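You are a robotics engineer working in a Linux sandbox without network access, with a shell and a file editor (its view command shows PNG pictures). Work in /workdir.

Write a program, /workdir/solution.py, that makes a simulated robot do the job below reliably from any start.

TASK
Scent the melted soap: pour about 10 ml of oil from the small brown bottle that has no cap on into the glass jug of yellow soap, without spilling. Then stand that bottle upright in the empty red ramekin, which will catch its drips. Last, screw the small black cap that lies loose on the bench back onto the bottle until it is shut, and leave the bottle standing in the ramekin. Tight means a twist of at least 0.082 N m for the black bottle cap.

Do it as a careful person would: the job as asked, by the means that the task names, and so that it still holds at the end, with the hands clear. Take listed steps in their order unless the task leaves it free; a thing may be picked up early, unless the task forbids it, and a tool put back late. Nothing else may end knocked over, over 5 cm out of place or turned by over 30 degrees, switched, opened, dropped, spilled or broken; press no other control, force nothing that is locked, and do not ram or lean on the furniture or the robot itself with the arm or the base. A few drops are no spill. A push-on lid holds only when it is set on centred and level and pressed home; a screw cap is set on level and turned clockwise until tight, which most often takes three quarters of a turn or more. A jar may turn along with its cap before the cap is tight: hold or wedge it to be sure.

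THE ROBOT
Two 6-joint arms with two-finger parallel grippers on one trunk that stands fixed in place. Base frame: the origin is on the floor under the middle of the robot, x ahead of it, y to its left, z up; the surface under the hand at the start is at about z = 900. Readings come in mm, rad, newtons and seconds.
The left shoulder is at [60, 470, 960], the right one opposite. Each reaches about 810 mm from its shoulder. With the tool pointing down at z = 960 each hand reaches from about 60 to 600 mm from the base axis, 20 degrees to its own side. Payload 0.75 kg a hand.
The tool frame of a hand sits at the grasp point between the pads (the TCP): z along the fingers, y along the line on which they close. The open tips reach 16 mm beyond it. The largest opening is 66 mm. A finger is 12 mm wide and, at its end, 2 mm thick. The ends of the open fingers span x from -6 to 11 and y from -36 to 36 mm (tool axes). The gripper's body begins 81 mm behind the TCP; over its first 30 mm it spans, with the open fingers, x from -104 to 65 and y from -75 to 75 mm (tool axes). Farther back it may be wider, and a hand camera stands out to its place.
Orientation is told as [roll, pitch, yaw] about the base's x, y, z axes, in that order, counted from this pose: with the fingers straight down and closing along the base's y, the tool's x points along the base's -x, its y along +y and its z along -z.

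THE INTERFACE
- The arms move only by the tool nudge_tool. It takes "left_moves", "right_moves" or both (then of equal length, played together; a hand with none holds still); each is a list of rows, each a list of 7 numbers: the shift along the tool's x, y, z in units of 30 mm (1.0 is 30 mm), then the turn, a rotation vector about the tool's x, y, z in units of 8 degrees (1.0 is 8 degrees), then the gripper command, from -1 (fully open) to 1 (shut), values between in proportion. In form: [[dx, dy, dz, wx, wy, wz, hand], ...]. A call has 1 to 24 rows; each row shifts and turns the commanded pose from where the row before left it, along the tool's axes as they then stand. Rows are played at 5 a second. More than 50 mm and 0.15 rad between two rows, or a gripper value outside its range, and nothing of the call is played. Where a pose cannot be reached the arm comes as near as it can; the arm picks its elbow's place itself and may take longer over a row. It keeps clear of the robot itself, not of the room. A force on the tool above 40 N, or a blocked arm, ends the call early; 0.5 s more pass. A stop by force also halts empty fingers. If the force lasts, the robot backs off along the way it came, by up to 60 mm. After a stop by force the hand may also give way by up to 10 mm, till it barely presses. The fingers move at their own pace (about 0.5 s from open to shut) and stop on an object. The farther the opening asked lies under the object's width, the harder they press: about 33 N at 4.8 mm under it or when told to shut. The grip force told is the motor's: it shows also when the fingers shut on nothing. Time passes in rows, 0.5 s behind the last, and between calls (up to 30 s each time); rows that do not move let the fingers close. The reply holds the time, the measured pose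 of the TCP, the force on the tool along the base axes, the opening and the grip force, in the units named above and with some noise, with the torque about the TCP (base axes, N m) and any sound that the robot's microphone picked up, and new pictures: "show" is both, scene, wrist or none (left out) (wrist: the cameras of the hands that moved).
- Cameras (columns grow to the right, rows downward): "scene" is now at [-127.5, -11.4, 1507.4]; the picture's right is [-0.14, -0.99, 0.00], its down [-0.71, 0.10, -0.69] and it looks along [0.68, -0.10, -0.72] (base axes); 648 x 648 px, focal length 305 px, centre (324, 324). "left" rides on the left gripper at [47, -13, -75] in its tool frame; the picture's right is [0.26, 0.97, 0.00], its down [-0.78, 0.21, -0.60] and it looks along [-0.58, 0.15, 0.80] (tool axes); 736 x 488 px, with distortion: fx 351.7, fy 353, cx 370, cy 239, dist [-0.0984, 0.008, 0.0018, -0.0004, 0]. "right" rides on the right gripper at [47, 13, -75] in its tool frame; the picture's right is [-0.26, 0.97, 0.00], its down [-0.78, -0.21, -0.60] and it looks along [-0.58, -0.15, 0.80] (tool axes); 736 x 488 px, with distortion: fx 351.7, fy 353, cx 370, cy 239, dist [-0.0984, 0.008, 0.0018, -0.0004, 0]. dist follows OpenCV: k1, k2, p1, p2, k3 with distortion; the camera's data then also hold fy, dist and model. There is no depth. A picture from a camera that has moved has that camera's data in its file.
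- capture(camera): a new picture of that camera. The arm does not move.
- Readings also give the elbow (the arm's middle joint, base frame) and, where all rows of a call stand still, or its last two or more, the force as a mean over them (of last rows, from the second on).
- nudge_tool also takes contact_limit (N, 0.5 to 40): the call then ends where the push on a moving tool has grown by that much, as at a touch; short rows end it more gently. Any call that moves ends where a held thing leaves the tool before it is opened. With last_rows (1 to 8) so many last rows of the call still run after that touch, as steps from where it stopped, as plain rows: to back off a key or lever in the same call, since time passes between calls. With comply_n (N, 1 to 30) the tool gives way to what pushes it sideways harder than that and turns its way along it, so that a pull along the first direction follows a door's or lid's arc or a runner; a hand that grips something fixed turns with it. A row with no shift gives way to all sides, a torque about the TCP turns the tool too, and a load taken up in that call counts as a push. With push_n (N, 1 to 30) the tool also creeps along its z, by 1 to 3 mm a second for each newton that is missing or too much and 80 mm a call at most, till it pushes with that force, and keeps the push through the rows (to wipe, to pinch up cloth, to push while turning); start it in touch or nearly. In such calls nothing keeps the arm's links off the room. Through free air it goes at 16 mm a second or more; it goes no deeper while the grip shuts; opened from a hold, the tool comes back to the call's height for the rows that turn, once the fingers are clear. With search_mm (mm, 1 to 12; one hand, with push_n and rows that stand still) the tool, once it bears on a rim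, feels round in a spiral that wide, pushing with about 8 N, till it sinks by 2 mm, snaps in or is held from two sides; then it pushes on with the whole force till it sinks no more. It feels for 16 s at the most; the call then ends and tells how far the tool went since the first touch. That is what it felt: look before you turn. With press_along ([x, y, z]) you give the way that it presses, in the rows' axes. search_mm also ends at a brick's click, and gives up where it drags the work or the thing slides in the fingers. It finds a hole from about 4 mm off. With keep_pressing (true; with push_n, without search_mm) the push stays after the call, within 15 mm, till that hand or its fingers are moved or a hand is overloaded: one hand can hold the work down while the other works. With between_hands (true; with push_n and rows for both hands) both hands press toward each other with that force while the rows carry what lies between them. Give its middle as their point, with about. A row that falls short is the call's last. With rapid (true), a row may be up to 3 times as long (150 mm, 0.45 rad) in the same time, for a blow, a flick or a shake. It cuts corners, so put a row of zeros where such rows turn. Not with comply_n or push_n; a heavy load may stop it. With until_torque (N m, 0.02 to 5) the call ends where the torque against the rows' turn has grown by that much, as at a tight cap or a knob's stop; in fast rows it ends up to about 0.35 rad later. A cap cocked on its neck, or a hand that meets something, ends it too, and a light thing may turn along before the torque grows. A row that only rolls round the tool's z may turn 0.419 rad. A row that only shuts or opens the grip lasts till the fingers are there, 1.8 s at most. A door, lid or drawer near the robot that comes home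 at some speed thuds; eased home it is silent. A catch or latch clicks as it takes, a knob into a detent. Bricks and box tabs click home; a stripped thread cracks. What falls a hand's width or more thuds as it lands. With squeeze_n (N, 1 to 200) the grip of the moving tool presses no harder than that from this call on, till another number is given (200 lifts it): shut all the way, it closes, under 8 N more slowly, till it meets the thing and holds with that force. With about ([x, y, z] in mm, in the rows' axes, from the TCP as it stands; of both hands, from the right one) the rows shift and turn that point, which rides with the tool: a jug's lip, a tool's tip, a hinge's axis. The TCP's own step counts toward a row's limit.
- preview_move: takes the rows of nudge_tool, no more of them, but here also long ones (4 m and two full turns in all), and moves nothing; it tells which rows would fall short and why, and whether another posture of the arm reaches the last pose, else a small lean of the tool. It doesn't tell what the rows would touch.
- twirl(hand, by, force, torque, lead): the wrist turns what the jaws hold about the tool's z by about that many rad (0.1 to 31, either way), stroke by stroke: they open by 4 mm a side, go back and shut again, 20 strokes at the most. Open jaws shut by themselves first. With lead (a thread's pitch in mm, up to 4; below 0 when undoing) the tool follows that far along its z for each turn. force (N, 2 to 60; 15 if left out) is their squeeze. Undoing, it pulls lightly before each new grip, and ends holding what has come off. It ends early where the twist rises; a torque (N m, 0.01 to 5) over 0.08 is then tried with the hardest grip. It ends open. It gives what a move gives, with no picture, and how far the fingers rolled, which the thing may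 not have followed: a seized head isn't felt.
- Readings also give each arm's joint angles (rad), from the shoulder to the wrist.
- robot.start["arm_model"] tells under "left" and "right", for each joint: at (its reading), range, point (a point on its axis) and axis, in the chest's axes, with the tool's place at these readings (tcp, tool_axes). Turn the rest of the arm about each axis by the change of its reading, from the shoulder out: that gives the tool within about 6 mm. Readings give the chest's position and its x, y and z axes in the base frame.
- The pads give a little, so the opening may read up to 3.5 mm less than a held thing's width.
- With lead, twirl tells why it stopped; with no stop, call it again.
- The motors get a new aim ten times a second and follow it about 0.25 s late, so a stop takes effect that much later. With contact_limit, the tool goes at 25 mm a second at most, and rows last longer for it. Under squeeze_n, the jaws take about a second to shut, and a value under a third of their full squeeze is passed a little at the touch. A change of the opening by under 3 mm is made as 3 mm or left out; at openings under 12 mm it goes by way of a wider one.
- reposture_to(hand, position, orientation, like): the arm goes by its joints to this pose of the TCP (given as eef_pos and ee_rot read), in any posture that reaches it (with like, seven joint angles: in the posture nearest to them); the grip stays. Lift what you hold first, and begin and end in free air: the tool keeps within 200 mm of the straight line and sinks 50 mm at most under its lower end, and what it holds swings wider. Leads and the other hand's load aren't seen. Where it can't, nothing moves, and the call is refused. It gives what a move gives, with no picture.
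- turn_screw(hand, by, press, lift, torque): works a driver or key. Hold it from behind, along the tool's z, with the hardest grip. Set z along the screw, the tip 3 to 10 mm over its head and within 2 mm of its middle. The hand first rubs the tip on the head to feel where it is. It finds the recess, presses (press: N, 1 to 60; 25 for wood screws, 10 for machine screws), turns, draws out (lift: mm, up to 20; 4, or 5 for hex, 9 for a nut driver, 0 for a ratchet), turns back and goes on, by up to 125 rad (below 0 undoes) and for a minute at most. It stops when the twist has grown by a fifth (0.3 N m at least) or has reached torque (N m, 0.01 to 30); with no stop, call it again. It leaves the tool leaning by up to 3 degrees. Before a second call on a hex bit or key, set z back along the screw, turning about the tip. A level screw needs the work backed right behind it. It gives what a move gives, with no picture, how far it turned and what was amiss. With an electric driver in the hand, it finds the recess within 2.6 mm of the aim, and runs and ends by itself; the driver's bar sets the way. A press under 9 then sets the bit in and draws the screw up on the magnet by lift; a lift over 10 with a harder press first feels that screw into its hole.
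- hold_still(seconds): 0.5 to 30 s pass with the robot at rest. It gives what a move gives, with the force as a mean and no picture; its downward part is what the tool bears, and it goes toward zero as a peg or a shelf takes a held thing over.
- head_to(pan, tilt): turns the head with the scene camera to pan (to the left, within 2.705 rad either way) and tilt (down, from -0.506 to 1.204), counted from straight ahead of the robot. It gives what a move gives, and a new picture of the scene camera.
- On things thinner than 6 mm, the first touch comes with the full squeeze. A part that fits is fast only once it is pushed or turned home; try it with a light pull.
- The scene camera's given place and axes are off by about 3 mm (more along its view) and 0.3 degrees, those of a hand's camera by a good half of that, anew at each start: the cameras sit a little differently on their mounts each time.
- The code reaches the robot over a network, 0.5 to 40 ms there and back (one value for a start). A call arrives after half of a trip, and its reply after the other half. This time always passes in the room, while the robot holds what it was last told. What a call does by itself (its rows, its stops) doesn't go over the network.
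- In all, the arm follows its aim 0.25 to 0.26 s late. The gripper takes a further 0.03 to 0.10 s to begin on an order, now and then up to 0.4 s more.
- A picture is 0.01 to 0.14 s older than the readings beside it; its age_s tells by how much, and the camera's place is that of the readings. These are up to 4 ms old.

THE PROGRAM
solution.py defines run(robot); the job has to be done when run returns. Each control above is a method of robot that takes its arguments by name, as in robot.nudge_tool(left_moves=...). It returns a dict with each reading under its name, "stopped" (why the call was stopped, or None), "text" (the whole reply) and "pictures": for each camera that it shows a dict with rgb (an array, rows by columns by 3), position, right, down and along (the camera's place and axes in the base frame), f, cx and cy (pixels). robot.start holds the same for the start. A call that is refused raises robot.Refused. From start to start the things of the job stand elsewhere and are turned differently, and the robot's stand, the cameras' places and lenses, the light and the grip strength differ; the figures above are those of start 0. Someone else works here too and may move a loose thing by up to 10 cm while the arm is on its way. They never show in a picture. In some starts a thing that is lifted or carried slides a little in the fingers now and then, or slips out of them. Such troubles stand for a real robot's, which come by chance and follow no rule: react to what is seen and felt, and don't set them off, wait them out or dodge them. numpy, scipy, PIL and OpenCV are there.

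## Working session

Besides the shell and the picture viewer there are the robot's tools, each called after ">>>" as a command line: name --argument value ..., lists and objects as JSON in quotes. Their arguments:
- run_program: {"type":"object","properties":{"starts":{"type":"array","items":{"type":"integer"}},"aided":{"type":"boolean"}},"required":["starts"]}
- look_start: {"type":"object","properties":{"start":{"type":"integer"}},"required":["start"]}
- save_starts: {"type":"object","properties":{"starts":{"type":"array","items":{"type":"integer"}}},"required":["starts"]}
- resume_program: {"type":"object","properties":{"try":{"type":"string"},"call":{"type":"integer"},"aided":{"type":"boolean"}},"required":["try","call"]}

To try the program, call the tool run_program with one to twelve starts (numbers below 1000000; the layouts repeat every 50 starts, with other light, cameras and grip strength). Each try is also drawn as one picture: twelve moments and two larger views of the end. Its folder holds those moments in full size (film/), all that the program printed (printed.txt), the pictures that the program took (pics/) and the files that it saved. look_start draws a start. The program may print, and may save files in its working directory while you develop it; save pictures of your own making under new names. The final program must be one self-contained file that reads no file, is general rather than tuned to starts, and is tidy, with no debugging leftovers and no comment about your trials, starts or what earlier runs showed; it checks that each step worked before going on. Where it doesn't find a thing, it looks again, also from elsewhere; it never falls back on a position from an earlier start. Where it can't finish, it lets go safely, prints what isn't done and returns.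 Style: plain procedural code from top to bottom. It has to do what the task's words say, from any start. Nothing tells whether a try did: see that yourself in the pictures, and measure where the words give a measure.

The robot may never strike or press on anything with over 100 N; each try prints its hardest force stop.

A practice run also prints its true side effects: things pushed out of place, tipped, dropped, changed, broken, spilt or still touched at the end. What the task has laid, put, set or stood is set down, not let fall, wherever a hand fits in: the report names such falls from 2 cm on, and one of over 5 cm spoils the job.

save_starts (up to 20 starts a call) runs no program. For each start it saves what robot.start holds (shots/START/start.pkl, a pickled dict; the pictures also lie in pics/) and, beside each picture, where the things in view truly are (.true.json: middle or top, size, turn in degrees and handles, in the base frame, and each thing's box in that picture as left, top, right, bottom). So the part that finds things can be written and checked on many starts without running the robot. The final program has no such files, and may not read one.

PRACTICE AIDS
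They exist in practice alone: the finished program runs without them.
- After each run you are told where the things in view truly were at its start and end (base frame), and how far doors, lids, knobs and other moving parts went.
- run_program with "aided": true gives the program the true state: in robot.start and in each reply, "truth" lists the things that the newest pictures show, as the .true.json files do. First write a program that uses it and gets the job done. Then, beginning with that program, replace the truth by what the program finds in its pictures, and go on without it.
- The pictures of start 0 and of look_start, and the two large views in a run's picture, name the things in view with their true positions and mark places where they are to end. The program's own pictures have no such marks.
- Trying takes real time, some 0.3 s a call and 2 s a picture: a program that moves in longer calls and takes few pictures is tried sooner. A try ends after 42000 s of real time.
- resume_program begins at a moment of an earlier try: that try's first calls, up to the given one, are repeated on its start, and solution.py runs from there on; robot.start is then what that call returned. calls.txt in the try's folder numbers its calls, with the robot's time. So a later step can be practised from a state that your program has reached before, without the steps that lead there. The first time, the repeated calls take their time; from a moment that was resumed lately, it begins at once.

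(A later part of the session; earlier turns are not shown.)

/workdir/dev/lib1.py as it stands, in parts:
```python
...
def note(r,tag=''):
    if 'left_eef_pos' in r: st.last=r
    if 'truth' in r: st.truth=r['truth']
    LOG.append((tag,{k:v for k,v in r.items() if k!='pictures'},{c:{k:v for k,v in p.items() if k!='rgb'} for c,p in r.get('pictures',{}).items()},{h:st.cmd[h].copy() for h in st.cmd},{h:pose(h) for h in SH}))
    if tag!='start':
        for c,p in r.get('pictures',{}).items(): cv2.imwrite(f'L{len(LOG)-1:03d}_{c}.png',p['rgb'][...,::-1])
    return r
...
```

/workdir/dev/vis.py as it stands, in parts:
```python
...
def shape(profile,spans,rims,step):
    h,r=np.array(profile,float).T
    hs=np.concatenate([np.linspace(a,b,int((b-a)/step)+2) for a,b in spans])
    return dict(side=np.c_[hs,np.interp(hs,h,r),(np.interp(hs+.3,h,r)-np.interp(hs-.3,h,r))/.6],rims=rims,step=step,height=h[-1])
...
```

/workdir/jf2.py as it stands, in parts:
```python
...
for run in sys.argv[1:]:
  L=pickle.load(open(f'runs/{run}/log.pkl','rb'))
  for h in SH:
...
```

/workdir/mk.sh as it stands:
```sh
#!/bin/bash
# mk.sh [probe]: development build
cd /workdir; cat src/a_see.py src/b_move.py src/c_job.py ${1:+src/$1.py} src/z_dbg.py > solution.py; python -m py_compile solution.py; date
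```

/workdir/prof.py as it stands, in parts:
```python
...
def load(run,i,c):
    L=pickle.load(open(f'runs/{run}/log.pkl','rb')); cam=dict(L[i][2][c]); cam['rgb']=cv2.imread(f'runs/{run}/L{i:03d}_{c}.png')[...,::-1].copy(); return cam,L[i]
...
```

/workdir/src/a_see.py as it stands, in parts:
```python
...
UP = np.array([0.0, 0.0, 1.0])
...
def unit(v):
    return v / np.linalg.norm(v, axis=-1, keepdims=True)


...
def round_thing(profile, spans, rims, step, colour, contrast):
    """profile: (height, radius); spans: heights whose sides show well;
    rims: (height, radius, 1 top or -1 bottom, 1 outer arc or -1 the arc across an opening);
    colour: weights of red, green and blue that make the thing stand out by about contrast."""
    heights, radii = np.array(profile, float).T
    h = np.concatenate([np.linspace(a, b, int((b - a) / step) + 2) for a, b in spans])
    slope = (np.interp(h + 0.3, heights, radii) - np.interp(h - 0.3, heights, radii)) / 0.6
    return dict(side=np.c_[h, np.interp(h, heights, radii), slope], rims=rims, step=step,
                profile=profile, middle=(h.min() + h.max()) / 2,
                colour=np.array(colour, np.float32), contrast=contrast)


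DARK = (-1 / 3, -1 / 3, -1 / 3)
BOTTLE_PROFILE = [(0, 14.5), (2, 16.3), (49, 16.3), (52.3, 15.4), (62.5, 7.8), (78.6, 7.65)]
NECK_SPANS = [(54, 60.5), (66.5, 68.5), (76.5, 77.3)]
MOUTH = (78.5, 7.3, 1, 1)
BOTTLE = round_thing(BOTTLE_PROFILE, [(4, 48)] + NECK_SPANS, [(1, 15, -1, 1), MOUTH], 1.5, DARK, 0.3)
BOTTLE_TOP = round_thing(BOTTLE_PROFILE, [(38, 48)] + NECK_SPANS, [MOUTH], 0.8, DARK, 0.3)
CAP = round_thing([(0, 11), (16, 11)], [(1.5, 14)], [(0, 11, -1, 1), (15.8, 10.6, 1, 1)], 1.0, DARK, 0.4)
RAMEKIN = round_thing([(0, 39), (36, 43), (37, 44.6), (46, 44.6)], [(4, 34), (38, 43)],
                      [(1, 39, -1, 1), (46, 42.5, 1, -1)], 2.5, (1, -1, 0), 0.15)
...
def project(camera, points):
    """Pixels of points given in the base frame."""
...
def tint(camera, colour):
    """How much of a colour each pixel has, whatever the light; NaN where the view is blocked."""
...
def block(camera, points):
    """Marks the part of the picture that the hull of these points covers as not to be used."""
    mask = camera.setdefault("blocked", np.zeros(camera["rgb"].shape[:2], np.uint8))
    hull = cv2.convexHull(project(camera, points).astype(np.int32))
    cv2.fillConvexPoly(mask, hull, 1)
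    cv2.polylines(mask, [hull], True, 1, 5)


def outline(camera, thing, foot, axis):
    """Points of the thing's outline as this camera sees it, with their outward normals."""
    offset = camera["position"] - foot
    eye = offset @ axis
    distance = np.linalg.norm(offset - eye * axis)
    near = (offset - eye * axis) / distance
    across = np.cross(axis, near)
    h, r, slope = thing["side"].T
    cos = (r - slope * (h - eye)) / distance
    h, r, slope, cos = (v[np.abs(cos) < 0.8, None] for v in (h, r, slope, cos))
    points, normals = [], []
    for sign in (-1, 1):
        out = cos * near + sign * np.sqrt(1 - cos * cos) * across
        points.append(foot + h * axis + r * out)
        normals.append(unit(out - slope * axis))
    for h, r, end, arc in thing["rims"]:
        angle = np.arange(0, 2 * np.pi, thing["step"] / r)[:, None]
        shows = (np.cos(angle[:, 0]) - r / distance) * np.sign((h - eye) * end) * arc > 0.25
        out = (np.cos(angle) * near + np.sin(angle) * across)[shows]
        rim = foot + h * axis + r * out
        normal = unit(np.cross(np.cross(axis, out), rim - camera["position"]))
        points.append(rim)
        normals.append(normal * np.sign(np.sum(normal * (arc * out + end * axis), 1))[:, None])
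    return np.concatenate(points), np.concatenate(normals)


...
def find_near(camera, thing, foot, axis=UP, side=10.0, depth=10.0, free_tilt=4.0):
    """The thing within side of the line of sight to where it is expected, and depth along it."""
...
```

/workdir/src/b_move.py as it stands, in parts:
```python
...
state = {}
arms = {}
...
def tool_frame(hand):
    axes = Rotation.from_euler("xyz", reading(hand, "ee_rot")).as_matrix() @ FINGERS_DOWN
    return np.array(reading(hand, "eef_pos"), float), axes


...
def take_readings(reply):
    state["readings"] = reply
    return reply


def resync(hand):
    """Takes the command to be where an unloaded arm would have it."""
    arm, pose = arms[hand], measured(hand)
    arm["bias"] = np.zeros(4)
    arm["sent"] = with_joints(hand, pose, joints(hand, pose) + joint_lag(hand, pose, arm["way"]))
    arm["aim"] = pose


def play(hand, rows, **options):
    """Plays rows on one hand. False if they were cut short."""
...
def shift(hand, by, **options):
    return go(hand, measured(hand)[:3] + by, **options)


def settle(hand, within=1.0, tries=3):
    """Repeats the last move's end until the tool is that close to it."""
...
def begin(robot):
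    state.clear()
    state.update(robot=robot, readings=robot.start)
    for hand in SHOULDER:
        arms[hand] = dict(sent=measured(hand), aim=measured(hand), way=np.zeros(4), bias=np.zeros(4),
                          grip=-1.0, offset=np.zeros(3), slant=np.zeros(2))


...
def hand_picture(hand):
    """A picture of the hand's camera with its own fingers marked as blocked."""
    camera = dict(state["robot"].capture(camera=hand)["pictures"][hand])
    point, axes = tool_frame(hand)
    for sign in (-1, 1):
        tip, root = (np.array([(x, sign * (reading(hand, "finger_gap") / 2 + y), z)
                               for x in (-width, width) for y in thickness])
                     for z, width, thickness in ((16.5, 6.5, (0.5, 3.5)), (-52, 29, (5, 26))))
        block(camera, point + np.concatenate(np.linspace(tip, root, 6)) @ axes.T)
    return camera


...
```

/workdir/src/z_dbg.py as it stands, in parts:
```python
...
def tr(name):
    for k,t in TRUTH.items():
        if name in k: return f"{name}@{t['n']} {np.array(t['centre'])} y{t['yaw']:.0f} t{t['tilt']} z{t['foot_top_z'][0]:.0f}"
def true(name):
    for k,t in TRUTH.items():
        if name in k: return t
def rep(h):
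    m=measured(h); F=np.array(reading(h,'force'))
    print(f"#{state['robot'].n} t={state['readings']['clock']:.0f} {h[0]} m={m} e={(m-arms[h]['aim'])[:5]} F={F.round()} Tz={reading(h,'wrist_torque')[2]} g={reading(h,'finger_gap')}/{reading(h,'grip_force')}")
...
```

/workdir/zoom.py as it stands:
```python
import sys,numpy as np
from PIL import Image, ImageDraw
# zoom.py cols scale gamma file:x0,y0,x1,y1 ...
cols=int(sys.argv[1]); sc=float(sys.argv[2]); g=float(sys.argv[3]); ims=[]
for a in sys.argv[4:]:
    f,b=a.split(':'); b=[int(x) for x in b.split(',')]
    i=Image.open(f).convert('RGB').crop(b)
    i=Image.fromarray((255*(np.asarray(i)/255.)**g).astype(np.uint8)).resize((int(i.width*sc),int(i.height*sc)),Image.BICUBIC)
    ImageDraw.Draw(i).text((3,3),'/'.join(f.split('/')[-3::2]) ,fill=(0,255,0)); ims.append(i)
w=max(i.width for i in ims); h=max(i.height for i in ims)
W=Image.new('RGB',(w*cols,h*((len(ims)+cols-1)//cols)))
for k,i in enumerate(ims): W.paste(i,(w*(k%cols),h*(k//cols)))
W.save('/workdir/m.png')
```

```bash
cd /workdir; cat > src/p2.py <<'E'
def T():
    state['robot'].capture(camera='scene'); print('   TRUE',tr('oil bottle'),tr('bottle cap'))
def still(h,n,**k):
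    play(h,[[0,0,0,0,0,0,arms[h]['grip']]]*n,**k); rep(h)
def probe(robot):
    begin(robot)
    for h in arms: arms[h]['grip']=1.; resync(h)
    shift('right',np.array([-18,12,-4.]),step=8); settle('right'); T(); hand_picture('left'); hand_picture('right')
    d=np.array(true('oil bottle')['centre'])-true('bottle cap')['centre']; d[2]=-4
    shift('right',d+[2.5,0,0],step=4); T(); hand_picture('left'); hand_picture('right')
    still('right',3,push_n=6,search_mm=5); print(state['readings']['text'][-600:]); T(); hand_picture('left'); hand_picture('right')
    r=take_readings(robot.twirl(hand='right',by=3,force=20,torque=0.1,lead=2.6)); rep('right'); T(); hand_picture('left')
    r=take_readings(robot.twirl(hand='right',by=12,force=20,torque=0.1,lead=2.6)); rep('right'); T(); hand_picture('left')
E
./mk.sh p2
```

```text
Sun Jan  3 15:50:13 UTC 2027
```

>>> resume_program --try "017_start0" --call 96 --aided true

```text
start 0: the program ran to its end; ended at 158 s after 21 calls; force stops 0; side effects: lemongrass oil/cap tipped; ramekin was pushed out of place; lemongrass oil is still touched; picture: runs/018_start0/film.png
truly, at the start (base frame, mm): lemongrass oil bottle middle [419.0, -6.0, 939.0], turned 117.0 degrees; glass measuring jug middle [653.0, -74.0, 954.0], turned 109.0 degrees; ramekin middle [402.0, 101.0, 923.0], turned -22.0 degrees; microwave time dial middle [613.0, 615.0, 1046.0], turned to 0.0 degrees (shut 0.0, open 330.0); kitchen scale tare button middle [538.0, 320.0, 919.0], slid to -0.0 (shut 0.0, open 2.0); soap mould middle [605.0, -458.0, 914.0], turned -87.0 degrees; microwave start button middle [623.0, 594.0, 946.0], slid to -0.0 (shut 0.0, open 2.0); soap mould middle [599.0, -333.0, 914.0], turned -87.0 degrees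; kitchen scale middle [621.0, 379.0, 909.0], turned -87.0 degrees; microwave stop button middle [621.0, 638.0, 946.0], slid to -0.0 (shut 0.0, open 2.0); black bottle cap middle [537.0, -190.0, 908.0], turned -87.0 degrees
truly, at the end (base frame, mm): lemongrass oil bottle middle [357.0, -72.0, 948.0], turned 118.0 degrees; glass measuring jug middle [653.0, -74.0, 954.0], turned 109.0 degrees; ramekin middle [366.0, -72.0, 923.0], turned -51.0 degrees; black bottle cap middle [381.0, -86.0, 919.0], turned -145.0 degrees; stirring spoon middle [682.0, -54.0, 965.0], turned 171.0 degrees; soap mould middle [599.0, -333.0, 914.0], turned -87.0 degrees; small dish middle [736.0, 112.0, 916.0], turned -87.0 degrees; teaspoon middle [668.0, 221.0, 907.0], turned 8.0 degrees
truly, parts that move: microwave time dial turns from 0 (shut) to 330 (open) degrees: 0 at the start, 0 to 0 on the way, 0 at the end; kitchen scale tare button slides from 0 (shut) to 2 (open) mm: -0 at the start, -0 to -0 on the way, -0 at the end; microwave start button slides from 0 (shut) to 2 (open) mm: -0 at the start, -0 to -0 on the way, -0 at the end; microwave stop button slides from 0 (shut) to 2 (open) mm: -0 at the start, -0 to -0 on the way, -0 at the end; on key of the thermometer slides from 0 (shut) to 2 (open) mm: -0 at the start, -0 to -0 on the way, -0 at the end
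#1 t=116 r m=[ 357.9  -84.2 1026.4   -1.   109.9    6.5] e=[ 2.1 -2.   7.2  0.9  0.4] F=[17. 19.  6.] Tz=0.09 g=21.4/33.2
#2 t=117 r m=[ 356.1  -82.7 1020.8   -1.5  109.9    6.4] e=[ 0.3 -0.5  1.6  0.4  0.4] F=[2. 2. 6.] Tz=-0.04 g=21.4/32.8
#3 t=118 r m=[ 354.7  -82.8 1019.9   -1.9  110.     6.4] e=[-1.1 -0.6  0.7  0.   0.4] F=[-6. -8.  0.] Tz=-0.01 g=21.4/33.3
#4 t=119 r m=[ 355.   -82.1 1018.4   -2.1  110.     6.4] e=[-0.8  0.1 -0.8 -0.2  0.4] F=[-10. -13.  -5.] Tz=0.0 g=21.4/33.5
   TRUE oil bottle@5 [357. -73. 948.] y118 t2 z908 bottle cap@4 [ 359.  -76. 1002.] y-176 t2 z993
#8 t=121 r m=[ 356.9  -78.1 1015.2   -2.1  109.8    6.5] e=[ 1.4  1.   0.8 -0.2  0.3] F=[-13. -16.  -7.] Tz=0.0 g=21.4/33.3
   TRUE oil bottle@9 [357. -73. 948.] y118 t2 z908 bottle cap@9 [361. -72. 998.] y-176 t2 z990
   !12 ['the right tool went since the first touch: [7.4, -10.0, -0.4]']
#12 t=138 r m=[ 365.7  -85.3 1011.7   -0.3  108.     6.7] e=[10.2 -6.2 -2.7  1.6 -1.6] F=[ 6. 10. 16.] Tz=0.04 g=21.4/33.2
0]
right_eef_pos: [365.7, -85.3, 1011.7]
right_ee_rot: [-0.042, 0.11, -0.988]
right_force: [6.3, 9.8, 16.2]
right_mean force: [1.48, 2.59, 12.89]
right_wrist_torque: [-0.19, 0.26, 0.04]
right_finger_gap: 21.4
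right_grip_force: 33.2
right_joint angles: [0.852, 0.489, 0.0, 1.04, 0.117, 1.625, 1.843]
right_elbow: [186.8, -325.0, 1197.0]
right joints allow a turn about the tool's z of: [1.222, -4.887]
the right tool went since the first touch: [7.4, -10.0, -0.4]
chest position: [-0.0, 0.1, 960.0]
chest axes: [[1.0, 0.0, 0.0001], [0.0, 1.0, 0.0], [-0.0001, 0.0, 1.0]]
head pan, tilt: [-0.141, 0.806]
   TRUE oil bottle@13 [357. -72. 948.] y119 t1 z908 bottle cap@13 [369. -79. 995.] y-175 t1 z987
   !16 ['fingers rolled: 0.436', 'strokes: 1', 'stopped: the grip shut on nothing']
#16 t=155 r m=[ 368.4  -90.3 1016.    -1.6  157.9    5.9] e=[ 12.9 -11.2   1.6   0.4  48.3] F=[10. 12.  6.] Tz=0.02 g=0.0/15.5
   TRUE oil bottle@17 [357. -72. 948.] y118 t1 z909 bottle cap@17 [381. -86. 919.] y-145 t90 z904
   !19 ['fingers rolled: 0.0', 'strokes: 0', 'stopped: the jaws are shut, and hold nothing']
#19 t=158 r m=[ 368.4  -90.3 1016.    -1.6  157.9    5.9] e=[ 12.9 -11.2   1.6   0.4  48.3] F=[10. 12.  6.] Tz=0.03 g=0.0/15.1
   TRUE oil bottle@20 [357. -72. 948.] y118 t1 z909 bottle cap@20 [381. -86. 919.] y-145 t90 z904
```

```bash
cd /workdir; R=runs/018_start0; ls $R; python zoom.py 3 2.4 0.6 $R/L006_left.png:250,150,490,370 $R/L010_left.png:250,150,490,370 $R/L014_left.png:250,150,490,370 $R/L007_right.png:250,40,490,260 $R/L011_right.png:250,40,490,260 $R/L015_right.png:250,40,490,260
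```

```text
L005_scene.png
L006_left.png
L007_right.png
L009_scene.png
L010_left.png
L011_right.png
L013_scene.png
L014_left.png
L015_right.png
L017_scene.png
L018_left.png
L020_scene.png
L021_left.png
calls.txt
film
film.png
log.pkl
pics
printed.txt
solution.py
```

View /workdir/m.png

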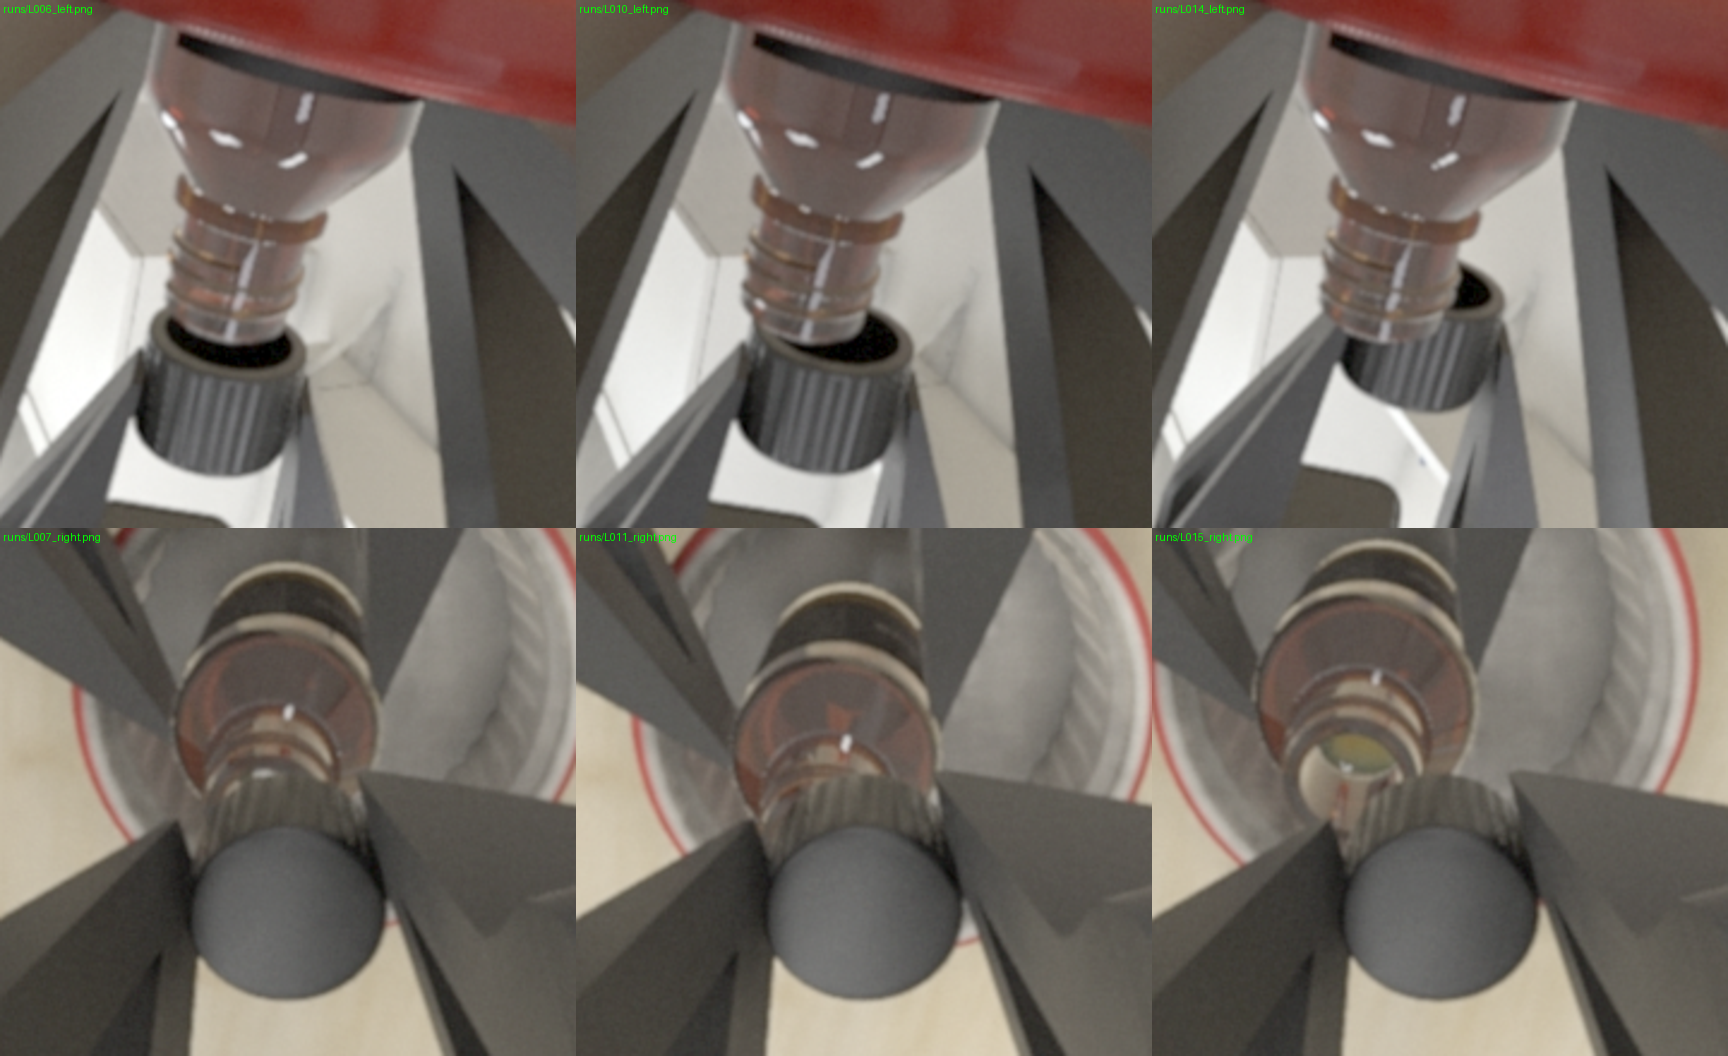

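```bash
cd /workdir; cat > off.py <<'E'
# offline helpers: load the code base and replay pictures of a run
import pickle,sys
src=''.join(open(f'/workdir/src/{n}.py').read() for n in ('a_see','b_move','c_job'))
exec(src)
np.set_printoptions(suppress=True,linewidth=220,precision=1)
_L={}
def log(run):
    if run not in _L:
        import glob; d=glob.glob(f'/workdir/runs/{run}*')[0]; _L[run]=(d,pickle.load(open(d+'/log.pkl','rb')))
    return _L[run]
class Fake:
    def __init__(s,run,n): s.run,s.n=run,n
    def capture(s,camera):
        d,L=log(s.run); c=dict(L[s.n]['cams'][camera]); c['rgb']=cv2.imread(f'{d}/L{s.n:03d}_{camera}.png')[...,::-1].copy()
        return dict(L[s.n]['r'],pictures={camera:c})
def at(run,n,hand=None):
    d,L=log(run); state['robot']=Fake(run,n)
    k=n
    while 'left_eef_pos' not in L[k]['r']: k-=1
    state['readings']=L[k]['r']
    hand=hand or list(L[n]['cams'])[0]
    return hand_picture(hand) if hand!='scene' else state['robot'].capture('scene')['pictures']['scene']
def truth(run,n,name):
    d,L=log(run)
    for k in range(n,-1,-1):
        for t in L[k]['r'].get('truth',[]):
            if name in t['name']: return t
def draw(cam,fits,box=None,scale=3,gamma=.6,text=''):
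    img=(255*(cam['rgb'][...,::-1]/255.)**gamma).astype(np.uint8).copy()
    if 'blocked' in cam: img[cam['blocked']>0,0]=np.minimum(img[cam['blocked']>0,0],200)+40
    if box is None or len(box)==2:
        t,f=fits[0]; c=project(cam,f['foot']+f['axis']*t['middle']).astype(int); w,h=box or (110,110)
        c=np.clip(c,(w,h),(img.shape[1]-w,img.shape[0]-h)); box=(c[0]-w,c[1]-h,c[0]+w,c[1]+h)
    img=cv2.resize(img[box[1]:box[3],box[0]:box[2]],None,fx=scale,fy=scale,interpolation=cv2.INTER_CUBIC)
    for (t,f),col in zip(fits,[(0,255,0),(0,255,255),(255,0,255)]):
        for p in (project(cam,outline(cam,t,f['foot'],f['axis'])[0])+.5-box[:2])*scale: cv2.circle(img,(int(p[0]),int(p[1])),1,col,-1)
    cv2.putText(img,text,(3,14),0,.5,(0,255,0),1)
    return img
def sheet(ims,cols):
    h=max(i.shape[0] for i in ims); w=max(i.shape[1] for i in ims); W=np.zeros((h*((len(ims)+cols-1)//cols),w*cols,3),np.uint8)
    for k,i in enumerate(ims): W[h*(k//cols):h*(k//cols)+i.shape[0],w*(k%cols):w*(k%cols)+i.shape[1]]=i
    cv2.imwrite('/workdir/m.png',W)
def say(f): return f"sc={f['score']:.2f} sh={f['share']:.2f} foot={f['foot']} ax={np.degrees(f['axis'][:2])}"
E
cat > t1.py <<'E'
from off import *
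NECK=round_thing(BOTTLE_PROFILE,[(46,48)]+NECK_SPANS,[MOUTH],0.6,DARK,0.25)
CAPB=round_thing([(0,11),(16,11)],[(0.5,4.5)],[(0,11,-1,1),(15.8,10.7,1,1)],0.6,DARK,0.25)
def block_neck(cam,b):
    across=unit(np.cross(b['axis'],b['foot']-cam['position'])); along=np.cross(b['axis'],across); a=np.linspace(0,2*np.pi,24)[:,None]; ring=np.cos(a)*across+np.sin(a)*along
    block(cam,b['foot']+np.r_[8.6*ring+60*b['axis'],8*ring+78.6*b['axis']])
ims=[]
f0=dict(foot=np.array([352,-70,911.]),axis=UP)
for run,n in (('017',84),('017',88),('017',95),('018',6),('018',10),('018',14)):
    cam=at(run,n); f=find_near(cam,NECK,f0['foot'],f0['axis'],6,6,3); print(n,say(f),f['foot']+78.6*f['axis']); fits=[(NECK,f)]
    if n not in (84,88):
        m=f['foot']+78.6*f['axis']; d=np.array(truth(run,n,'bottle cap')['centre'])-[0,0,8]-[357,-73,987.5]
        block_neck(cam,f); c=find_near(cam,CAPB,m+d+[2,2,1],UP,6,6,1.5); print('   cap',say(c),c['foot']-m,d); fits.append((CAPB,c))
    ims.append(draw(cam,fits,(260,150,470,360),2.6))
sheet(ims,3)
E
python t1.py
```

```text
84 sc=0.54 sh=0.53 foot=[346.7 -66.3 906.4] ax=[-0.8 -0.7] [345.6 -67.2 985. ]
88 sc=0.99 sh=0.94 foot=[347.5 -68.  907.4] ax=[-0.9 -0.3] [346.3 -68.4 986. ]
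95 sc=0.67 sh=0.71 foot=[348.5 -69.1 908.2] ax=[-1.1 -0.4] [347.  -69.7 986.7]
   cap sc=0.92 sh=0.92 foot=[ 373.6  -88.5 1001.8] ax=[-0.1  0.2] [ 26.7 -18.7  15.1] [ 20.  -15.   11.5]
6 sc=0.75 sh=0.63 foot=[341.3 -59.3 904.6] ax=[-0.2  0.2] [341.1 -59.  983.1]
   cap sc=0.44 sh=0.36 foot=[345.  -63.1 992.3] ax=[0. 0.] [ 3.9 -4.1  9.1] [ 2.  -3.   6.5]
10 sc=0.57 sh=0.69 foot=[349.1 -69.9 908.7] ax=[-0.9 -0.9] [347.8 -71.1 987.3]
   cap sc=0.77 sh=0.92 foot=[355.2 -71.8 992.3] ax=[-0.1  0.3] [ 7.4 -0.7  5. ] [4.  1.  2.5]
14 sc=0.69 sh=0.68 foot=[349.2 -69.1 908.2] ax=[ 0.1 -0.3] [349.3 -69.4 986.8]
   cap sc=0.95 sh=0.93 foot=[365.  -79.1 989.5] ax=[-0.2  0.1] [15.8 -9.7  2.7] [12.  -6.  -0.5]
```

View /workdir/m.png

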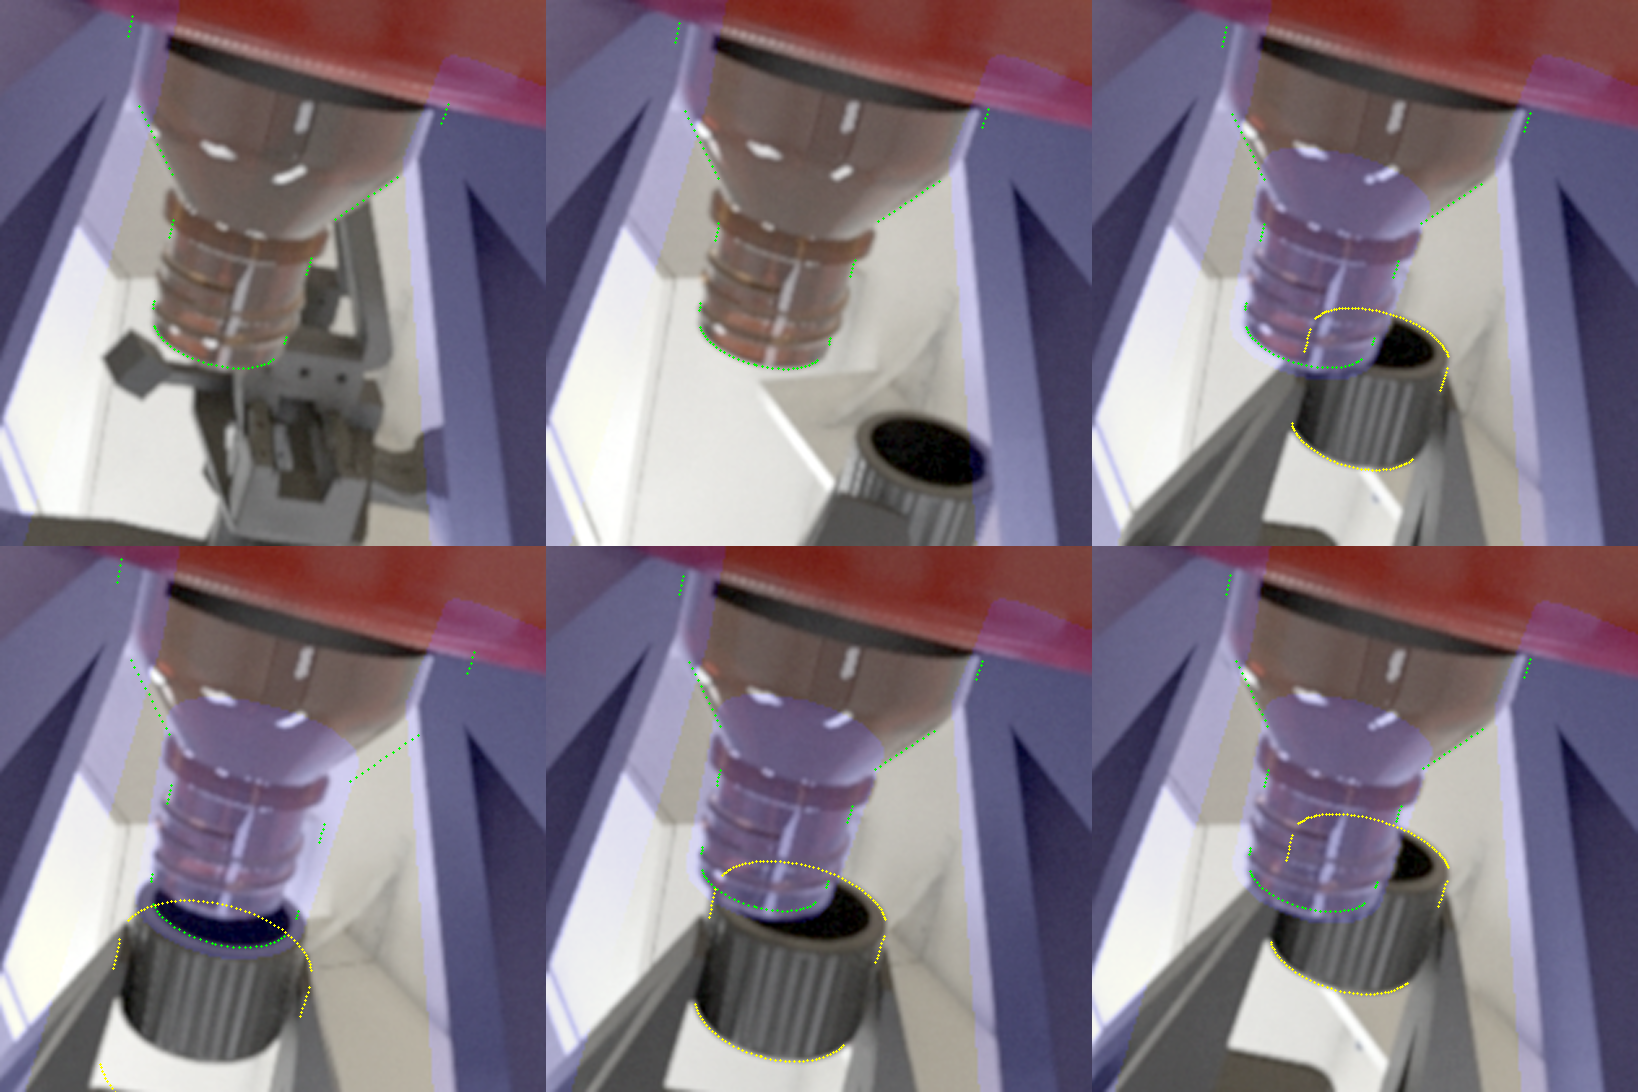

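```bash
cd /workdir; cat > t2.py <<'E'
from off import *
ims=[]
for run,n in (('017',87),('017',90),('017',94)):
    cam=at(run,n)
    for col,k in (((1,-1,0),900),((1.1,-1.6,.35),900),(DARK,-250)):
        t=np.nan_to_num(tint(cam,col))[0:240,250:520]
        ims.append(cv2.cvtColor(cv2.resize(np.clip(t*k+(60 if k>0 else 0),0,255).astype(np.uint8),None,fx=1.5,fy=1.5),cv2.COLOR_GRAY2BGR))
    ims.append(cv2.resize(cam['rgb'][0:240,250:520,::-1],None,fx=1.5,fy=1.5))
sheet(ims,4)
E
python t2.py
```

```text
(no output)
```

View /workdir/m.png

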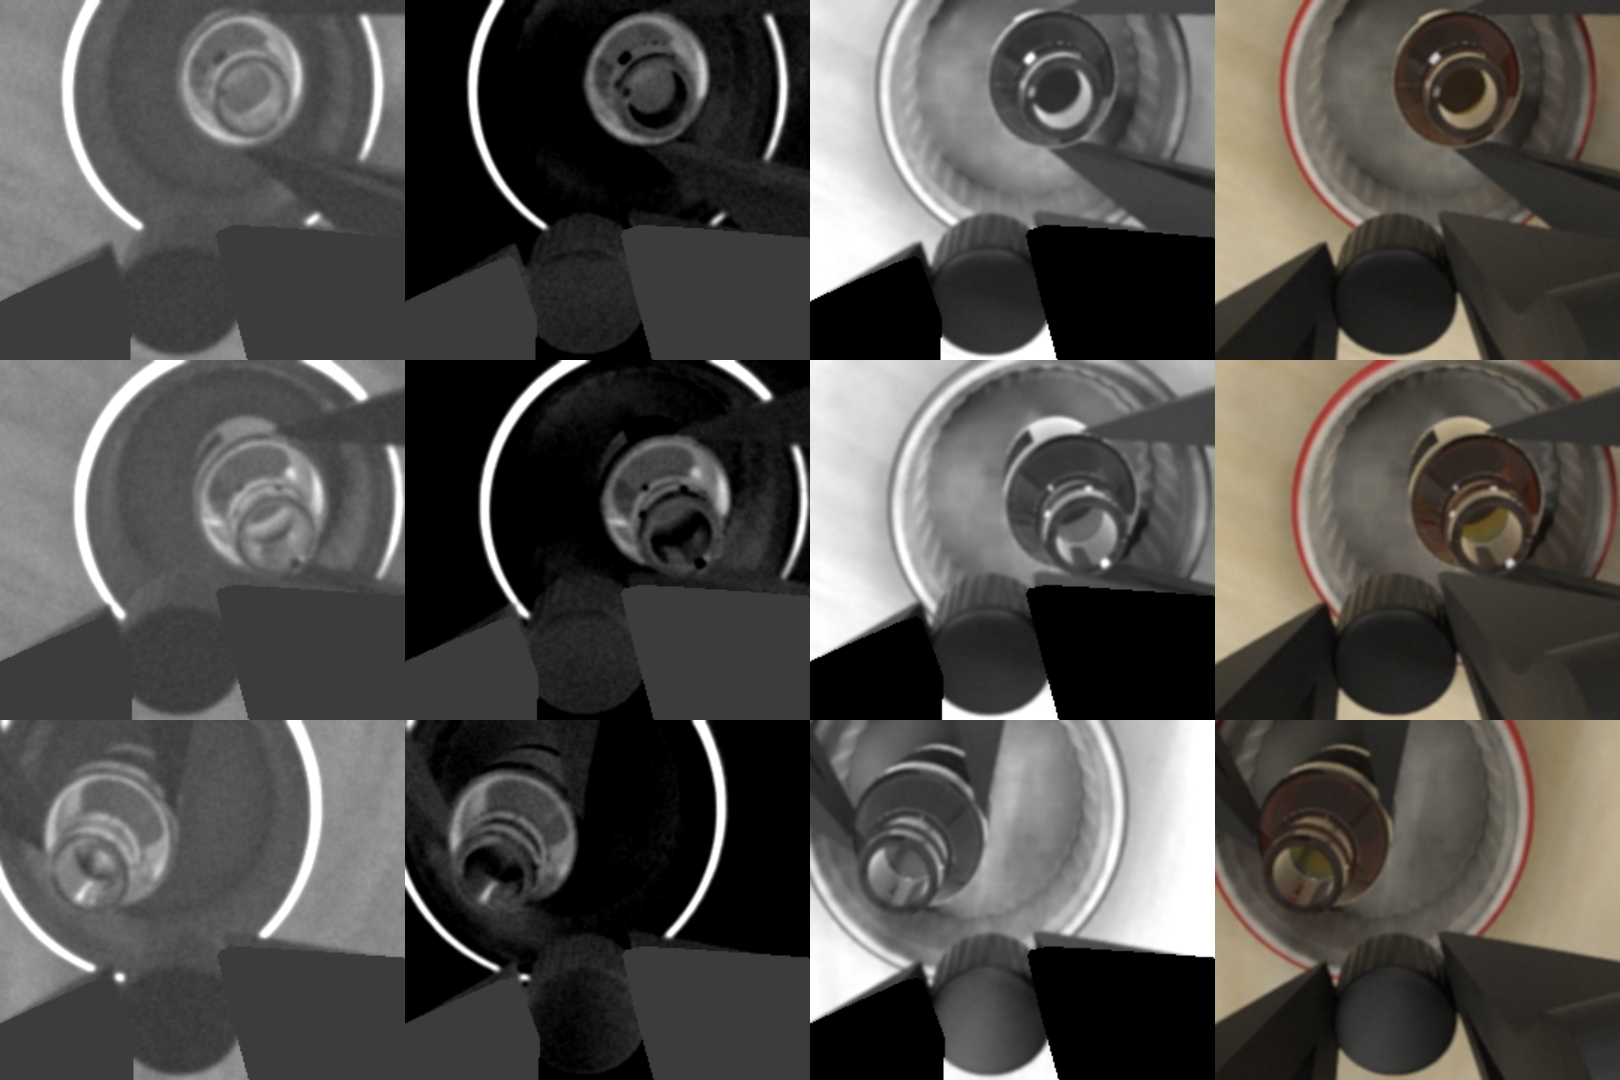

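```bash
cd /workdir; python - <<'E'
s=open('src/a_see.py').read()
s=s.replace('''    rims: (height, radius, 1 top or -1 bottom, 1 outer arc or -1 the arc across an opening);''','''    rims: (height, radius, 1 top, -1 bottom or 0 a whole ring, 1 outer arc or -1 the arc across an opening);''')
s=s.replace('''        out = (np.cos(angle) * near + np.sin(angle) * across)[shows]''','''        out = (np.cos(angle) * near + np.sin(angle) * across)[shows | (end == 0)]''')
s=s.replace('''BOTTLE_TOP = round_thing(BOTTLE_PROFILE, [(38, 48)] + NECK_SPANS, [MOUTH], 0.8, DARK, 0.3)
''','''BOTTLE_TOP = round_thing(BOTTLE_PROFILE, [(44, 48)] + NECK_SPANS, [MOUTH], 0.6, DARK, 0.25)
BOTTLE_FROM_ABOVE = round_thing(BOTTLE_PROFILE, [(50, 50.5)], [(50.5, 15.9, 0, 1)], 1.0, (1.1, -1.6, 0.35), 0.06)
''')
s=s.replace('''RAMEKIN = round''','''CAP_FROM_BELOW = round_thing([(0, 11), (16, 11)], [(0.5, 4.5)], [(0, 10.8, -1, 1), (15.8, 10.5, 1, 1)], 0.6, DARK, 0.25)
RAMEKIN = round''')
open('src/a_see.py','w').write(s)
E
cat > t1.py <<'E'
from off import *
ims=[]
for n in (73,75,77,79):
    cam=at('017',n); f=find_near(cam,BOTTLE_TOP,np.array([356,-73,910.]),UP,8,8,3); print(n,say(f)); ims.append(draw(cam,[(BOTTLE_TOP,f)],(100,100),2))
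ax=unit(UP+np.radians([5.4,-4.7,0]))
for run,n in (('017',87),('017',90),('017',94),('018',7),('018',11),('018',15)):
    cam=at(run,n); f=find_near(cam,BOTTLE_FROM_ABOVE,np.array([365,-85,905.]),ax,30,16,.5); p,A=tool_frame('right'); t=truth(run,n+2 if run=='017' else n,'bottle cap')
    d=f['foot']+78.6*ax-(p+A@[0.2,1.3,20.8]); d=Rotation.align_vectors([UP],[ax])[0].apply(d)
    print(n,say(f),d,np.array([357,-73,987.5])-t['centre']+[0,0,8]); ims.append(draw(cam,[(BOTTLE_FROM_ABOVE,f)],(100,100),2))
sheet(ims,4)
E
python t1.py
```

```text
73 sc=0.99 sh=0.85 foot=[360.2 -75.7 910.5] ax=[0.2 0.7]
75 sc=0.83 sh=0.69 foot=[355.5 -74.1 910.7] ax=[0.6 0.5]
77 sc=0.73 sh=0.78 foot=[357.  -71.5 910.1] ax=[-0.2  0.6]
79 sc=0.74 sh=0.46 foot=[356.4 -70.4 907.9] ax=[ 0.4 -0.3]
87 sc=0.99 sh=0.98 foot=[339.2 -75.2 913.3] ax=[ 5.4 -4.7] [-31.8  -3.8 -24.5] [-22.    9.   -9.5]
90 sc=0.72 sh=0.79 foot=[339.9 -74.4 914.4] ax=[ 5.3 -4.7] [-23.5   7.4 -11.3] [-22.    9.   -8.5]
94 sc=0.74 sh=0.66 foot=[341.1 -73.2 913.3] ax=[ 5.4 -4.7] [-23.   11.9 -14.6] [-20.   15.  -11.5]
7 sc=0.73 sh=0.57 foot=[342.  -73.3 909.8] ax=[ 5.4 -4.7] [ -3.4  -0.1 -10.3] [-2.   3.  -6.5]
11 sc=0.67 sh=0.52 foot=[342.7 -73.4 909.8] ax=[ 5.4 -4.6] [-4.9 -4.  -6.8] [-4.  -1.  -2.5]
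15 sc=0.74 sh=0.62 foot=[343.7 -72.2 910.5] ax=[ 5.4 -4.6] [-13.4   4.1  -4.1] [-12.    6.    0.5]
```

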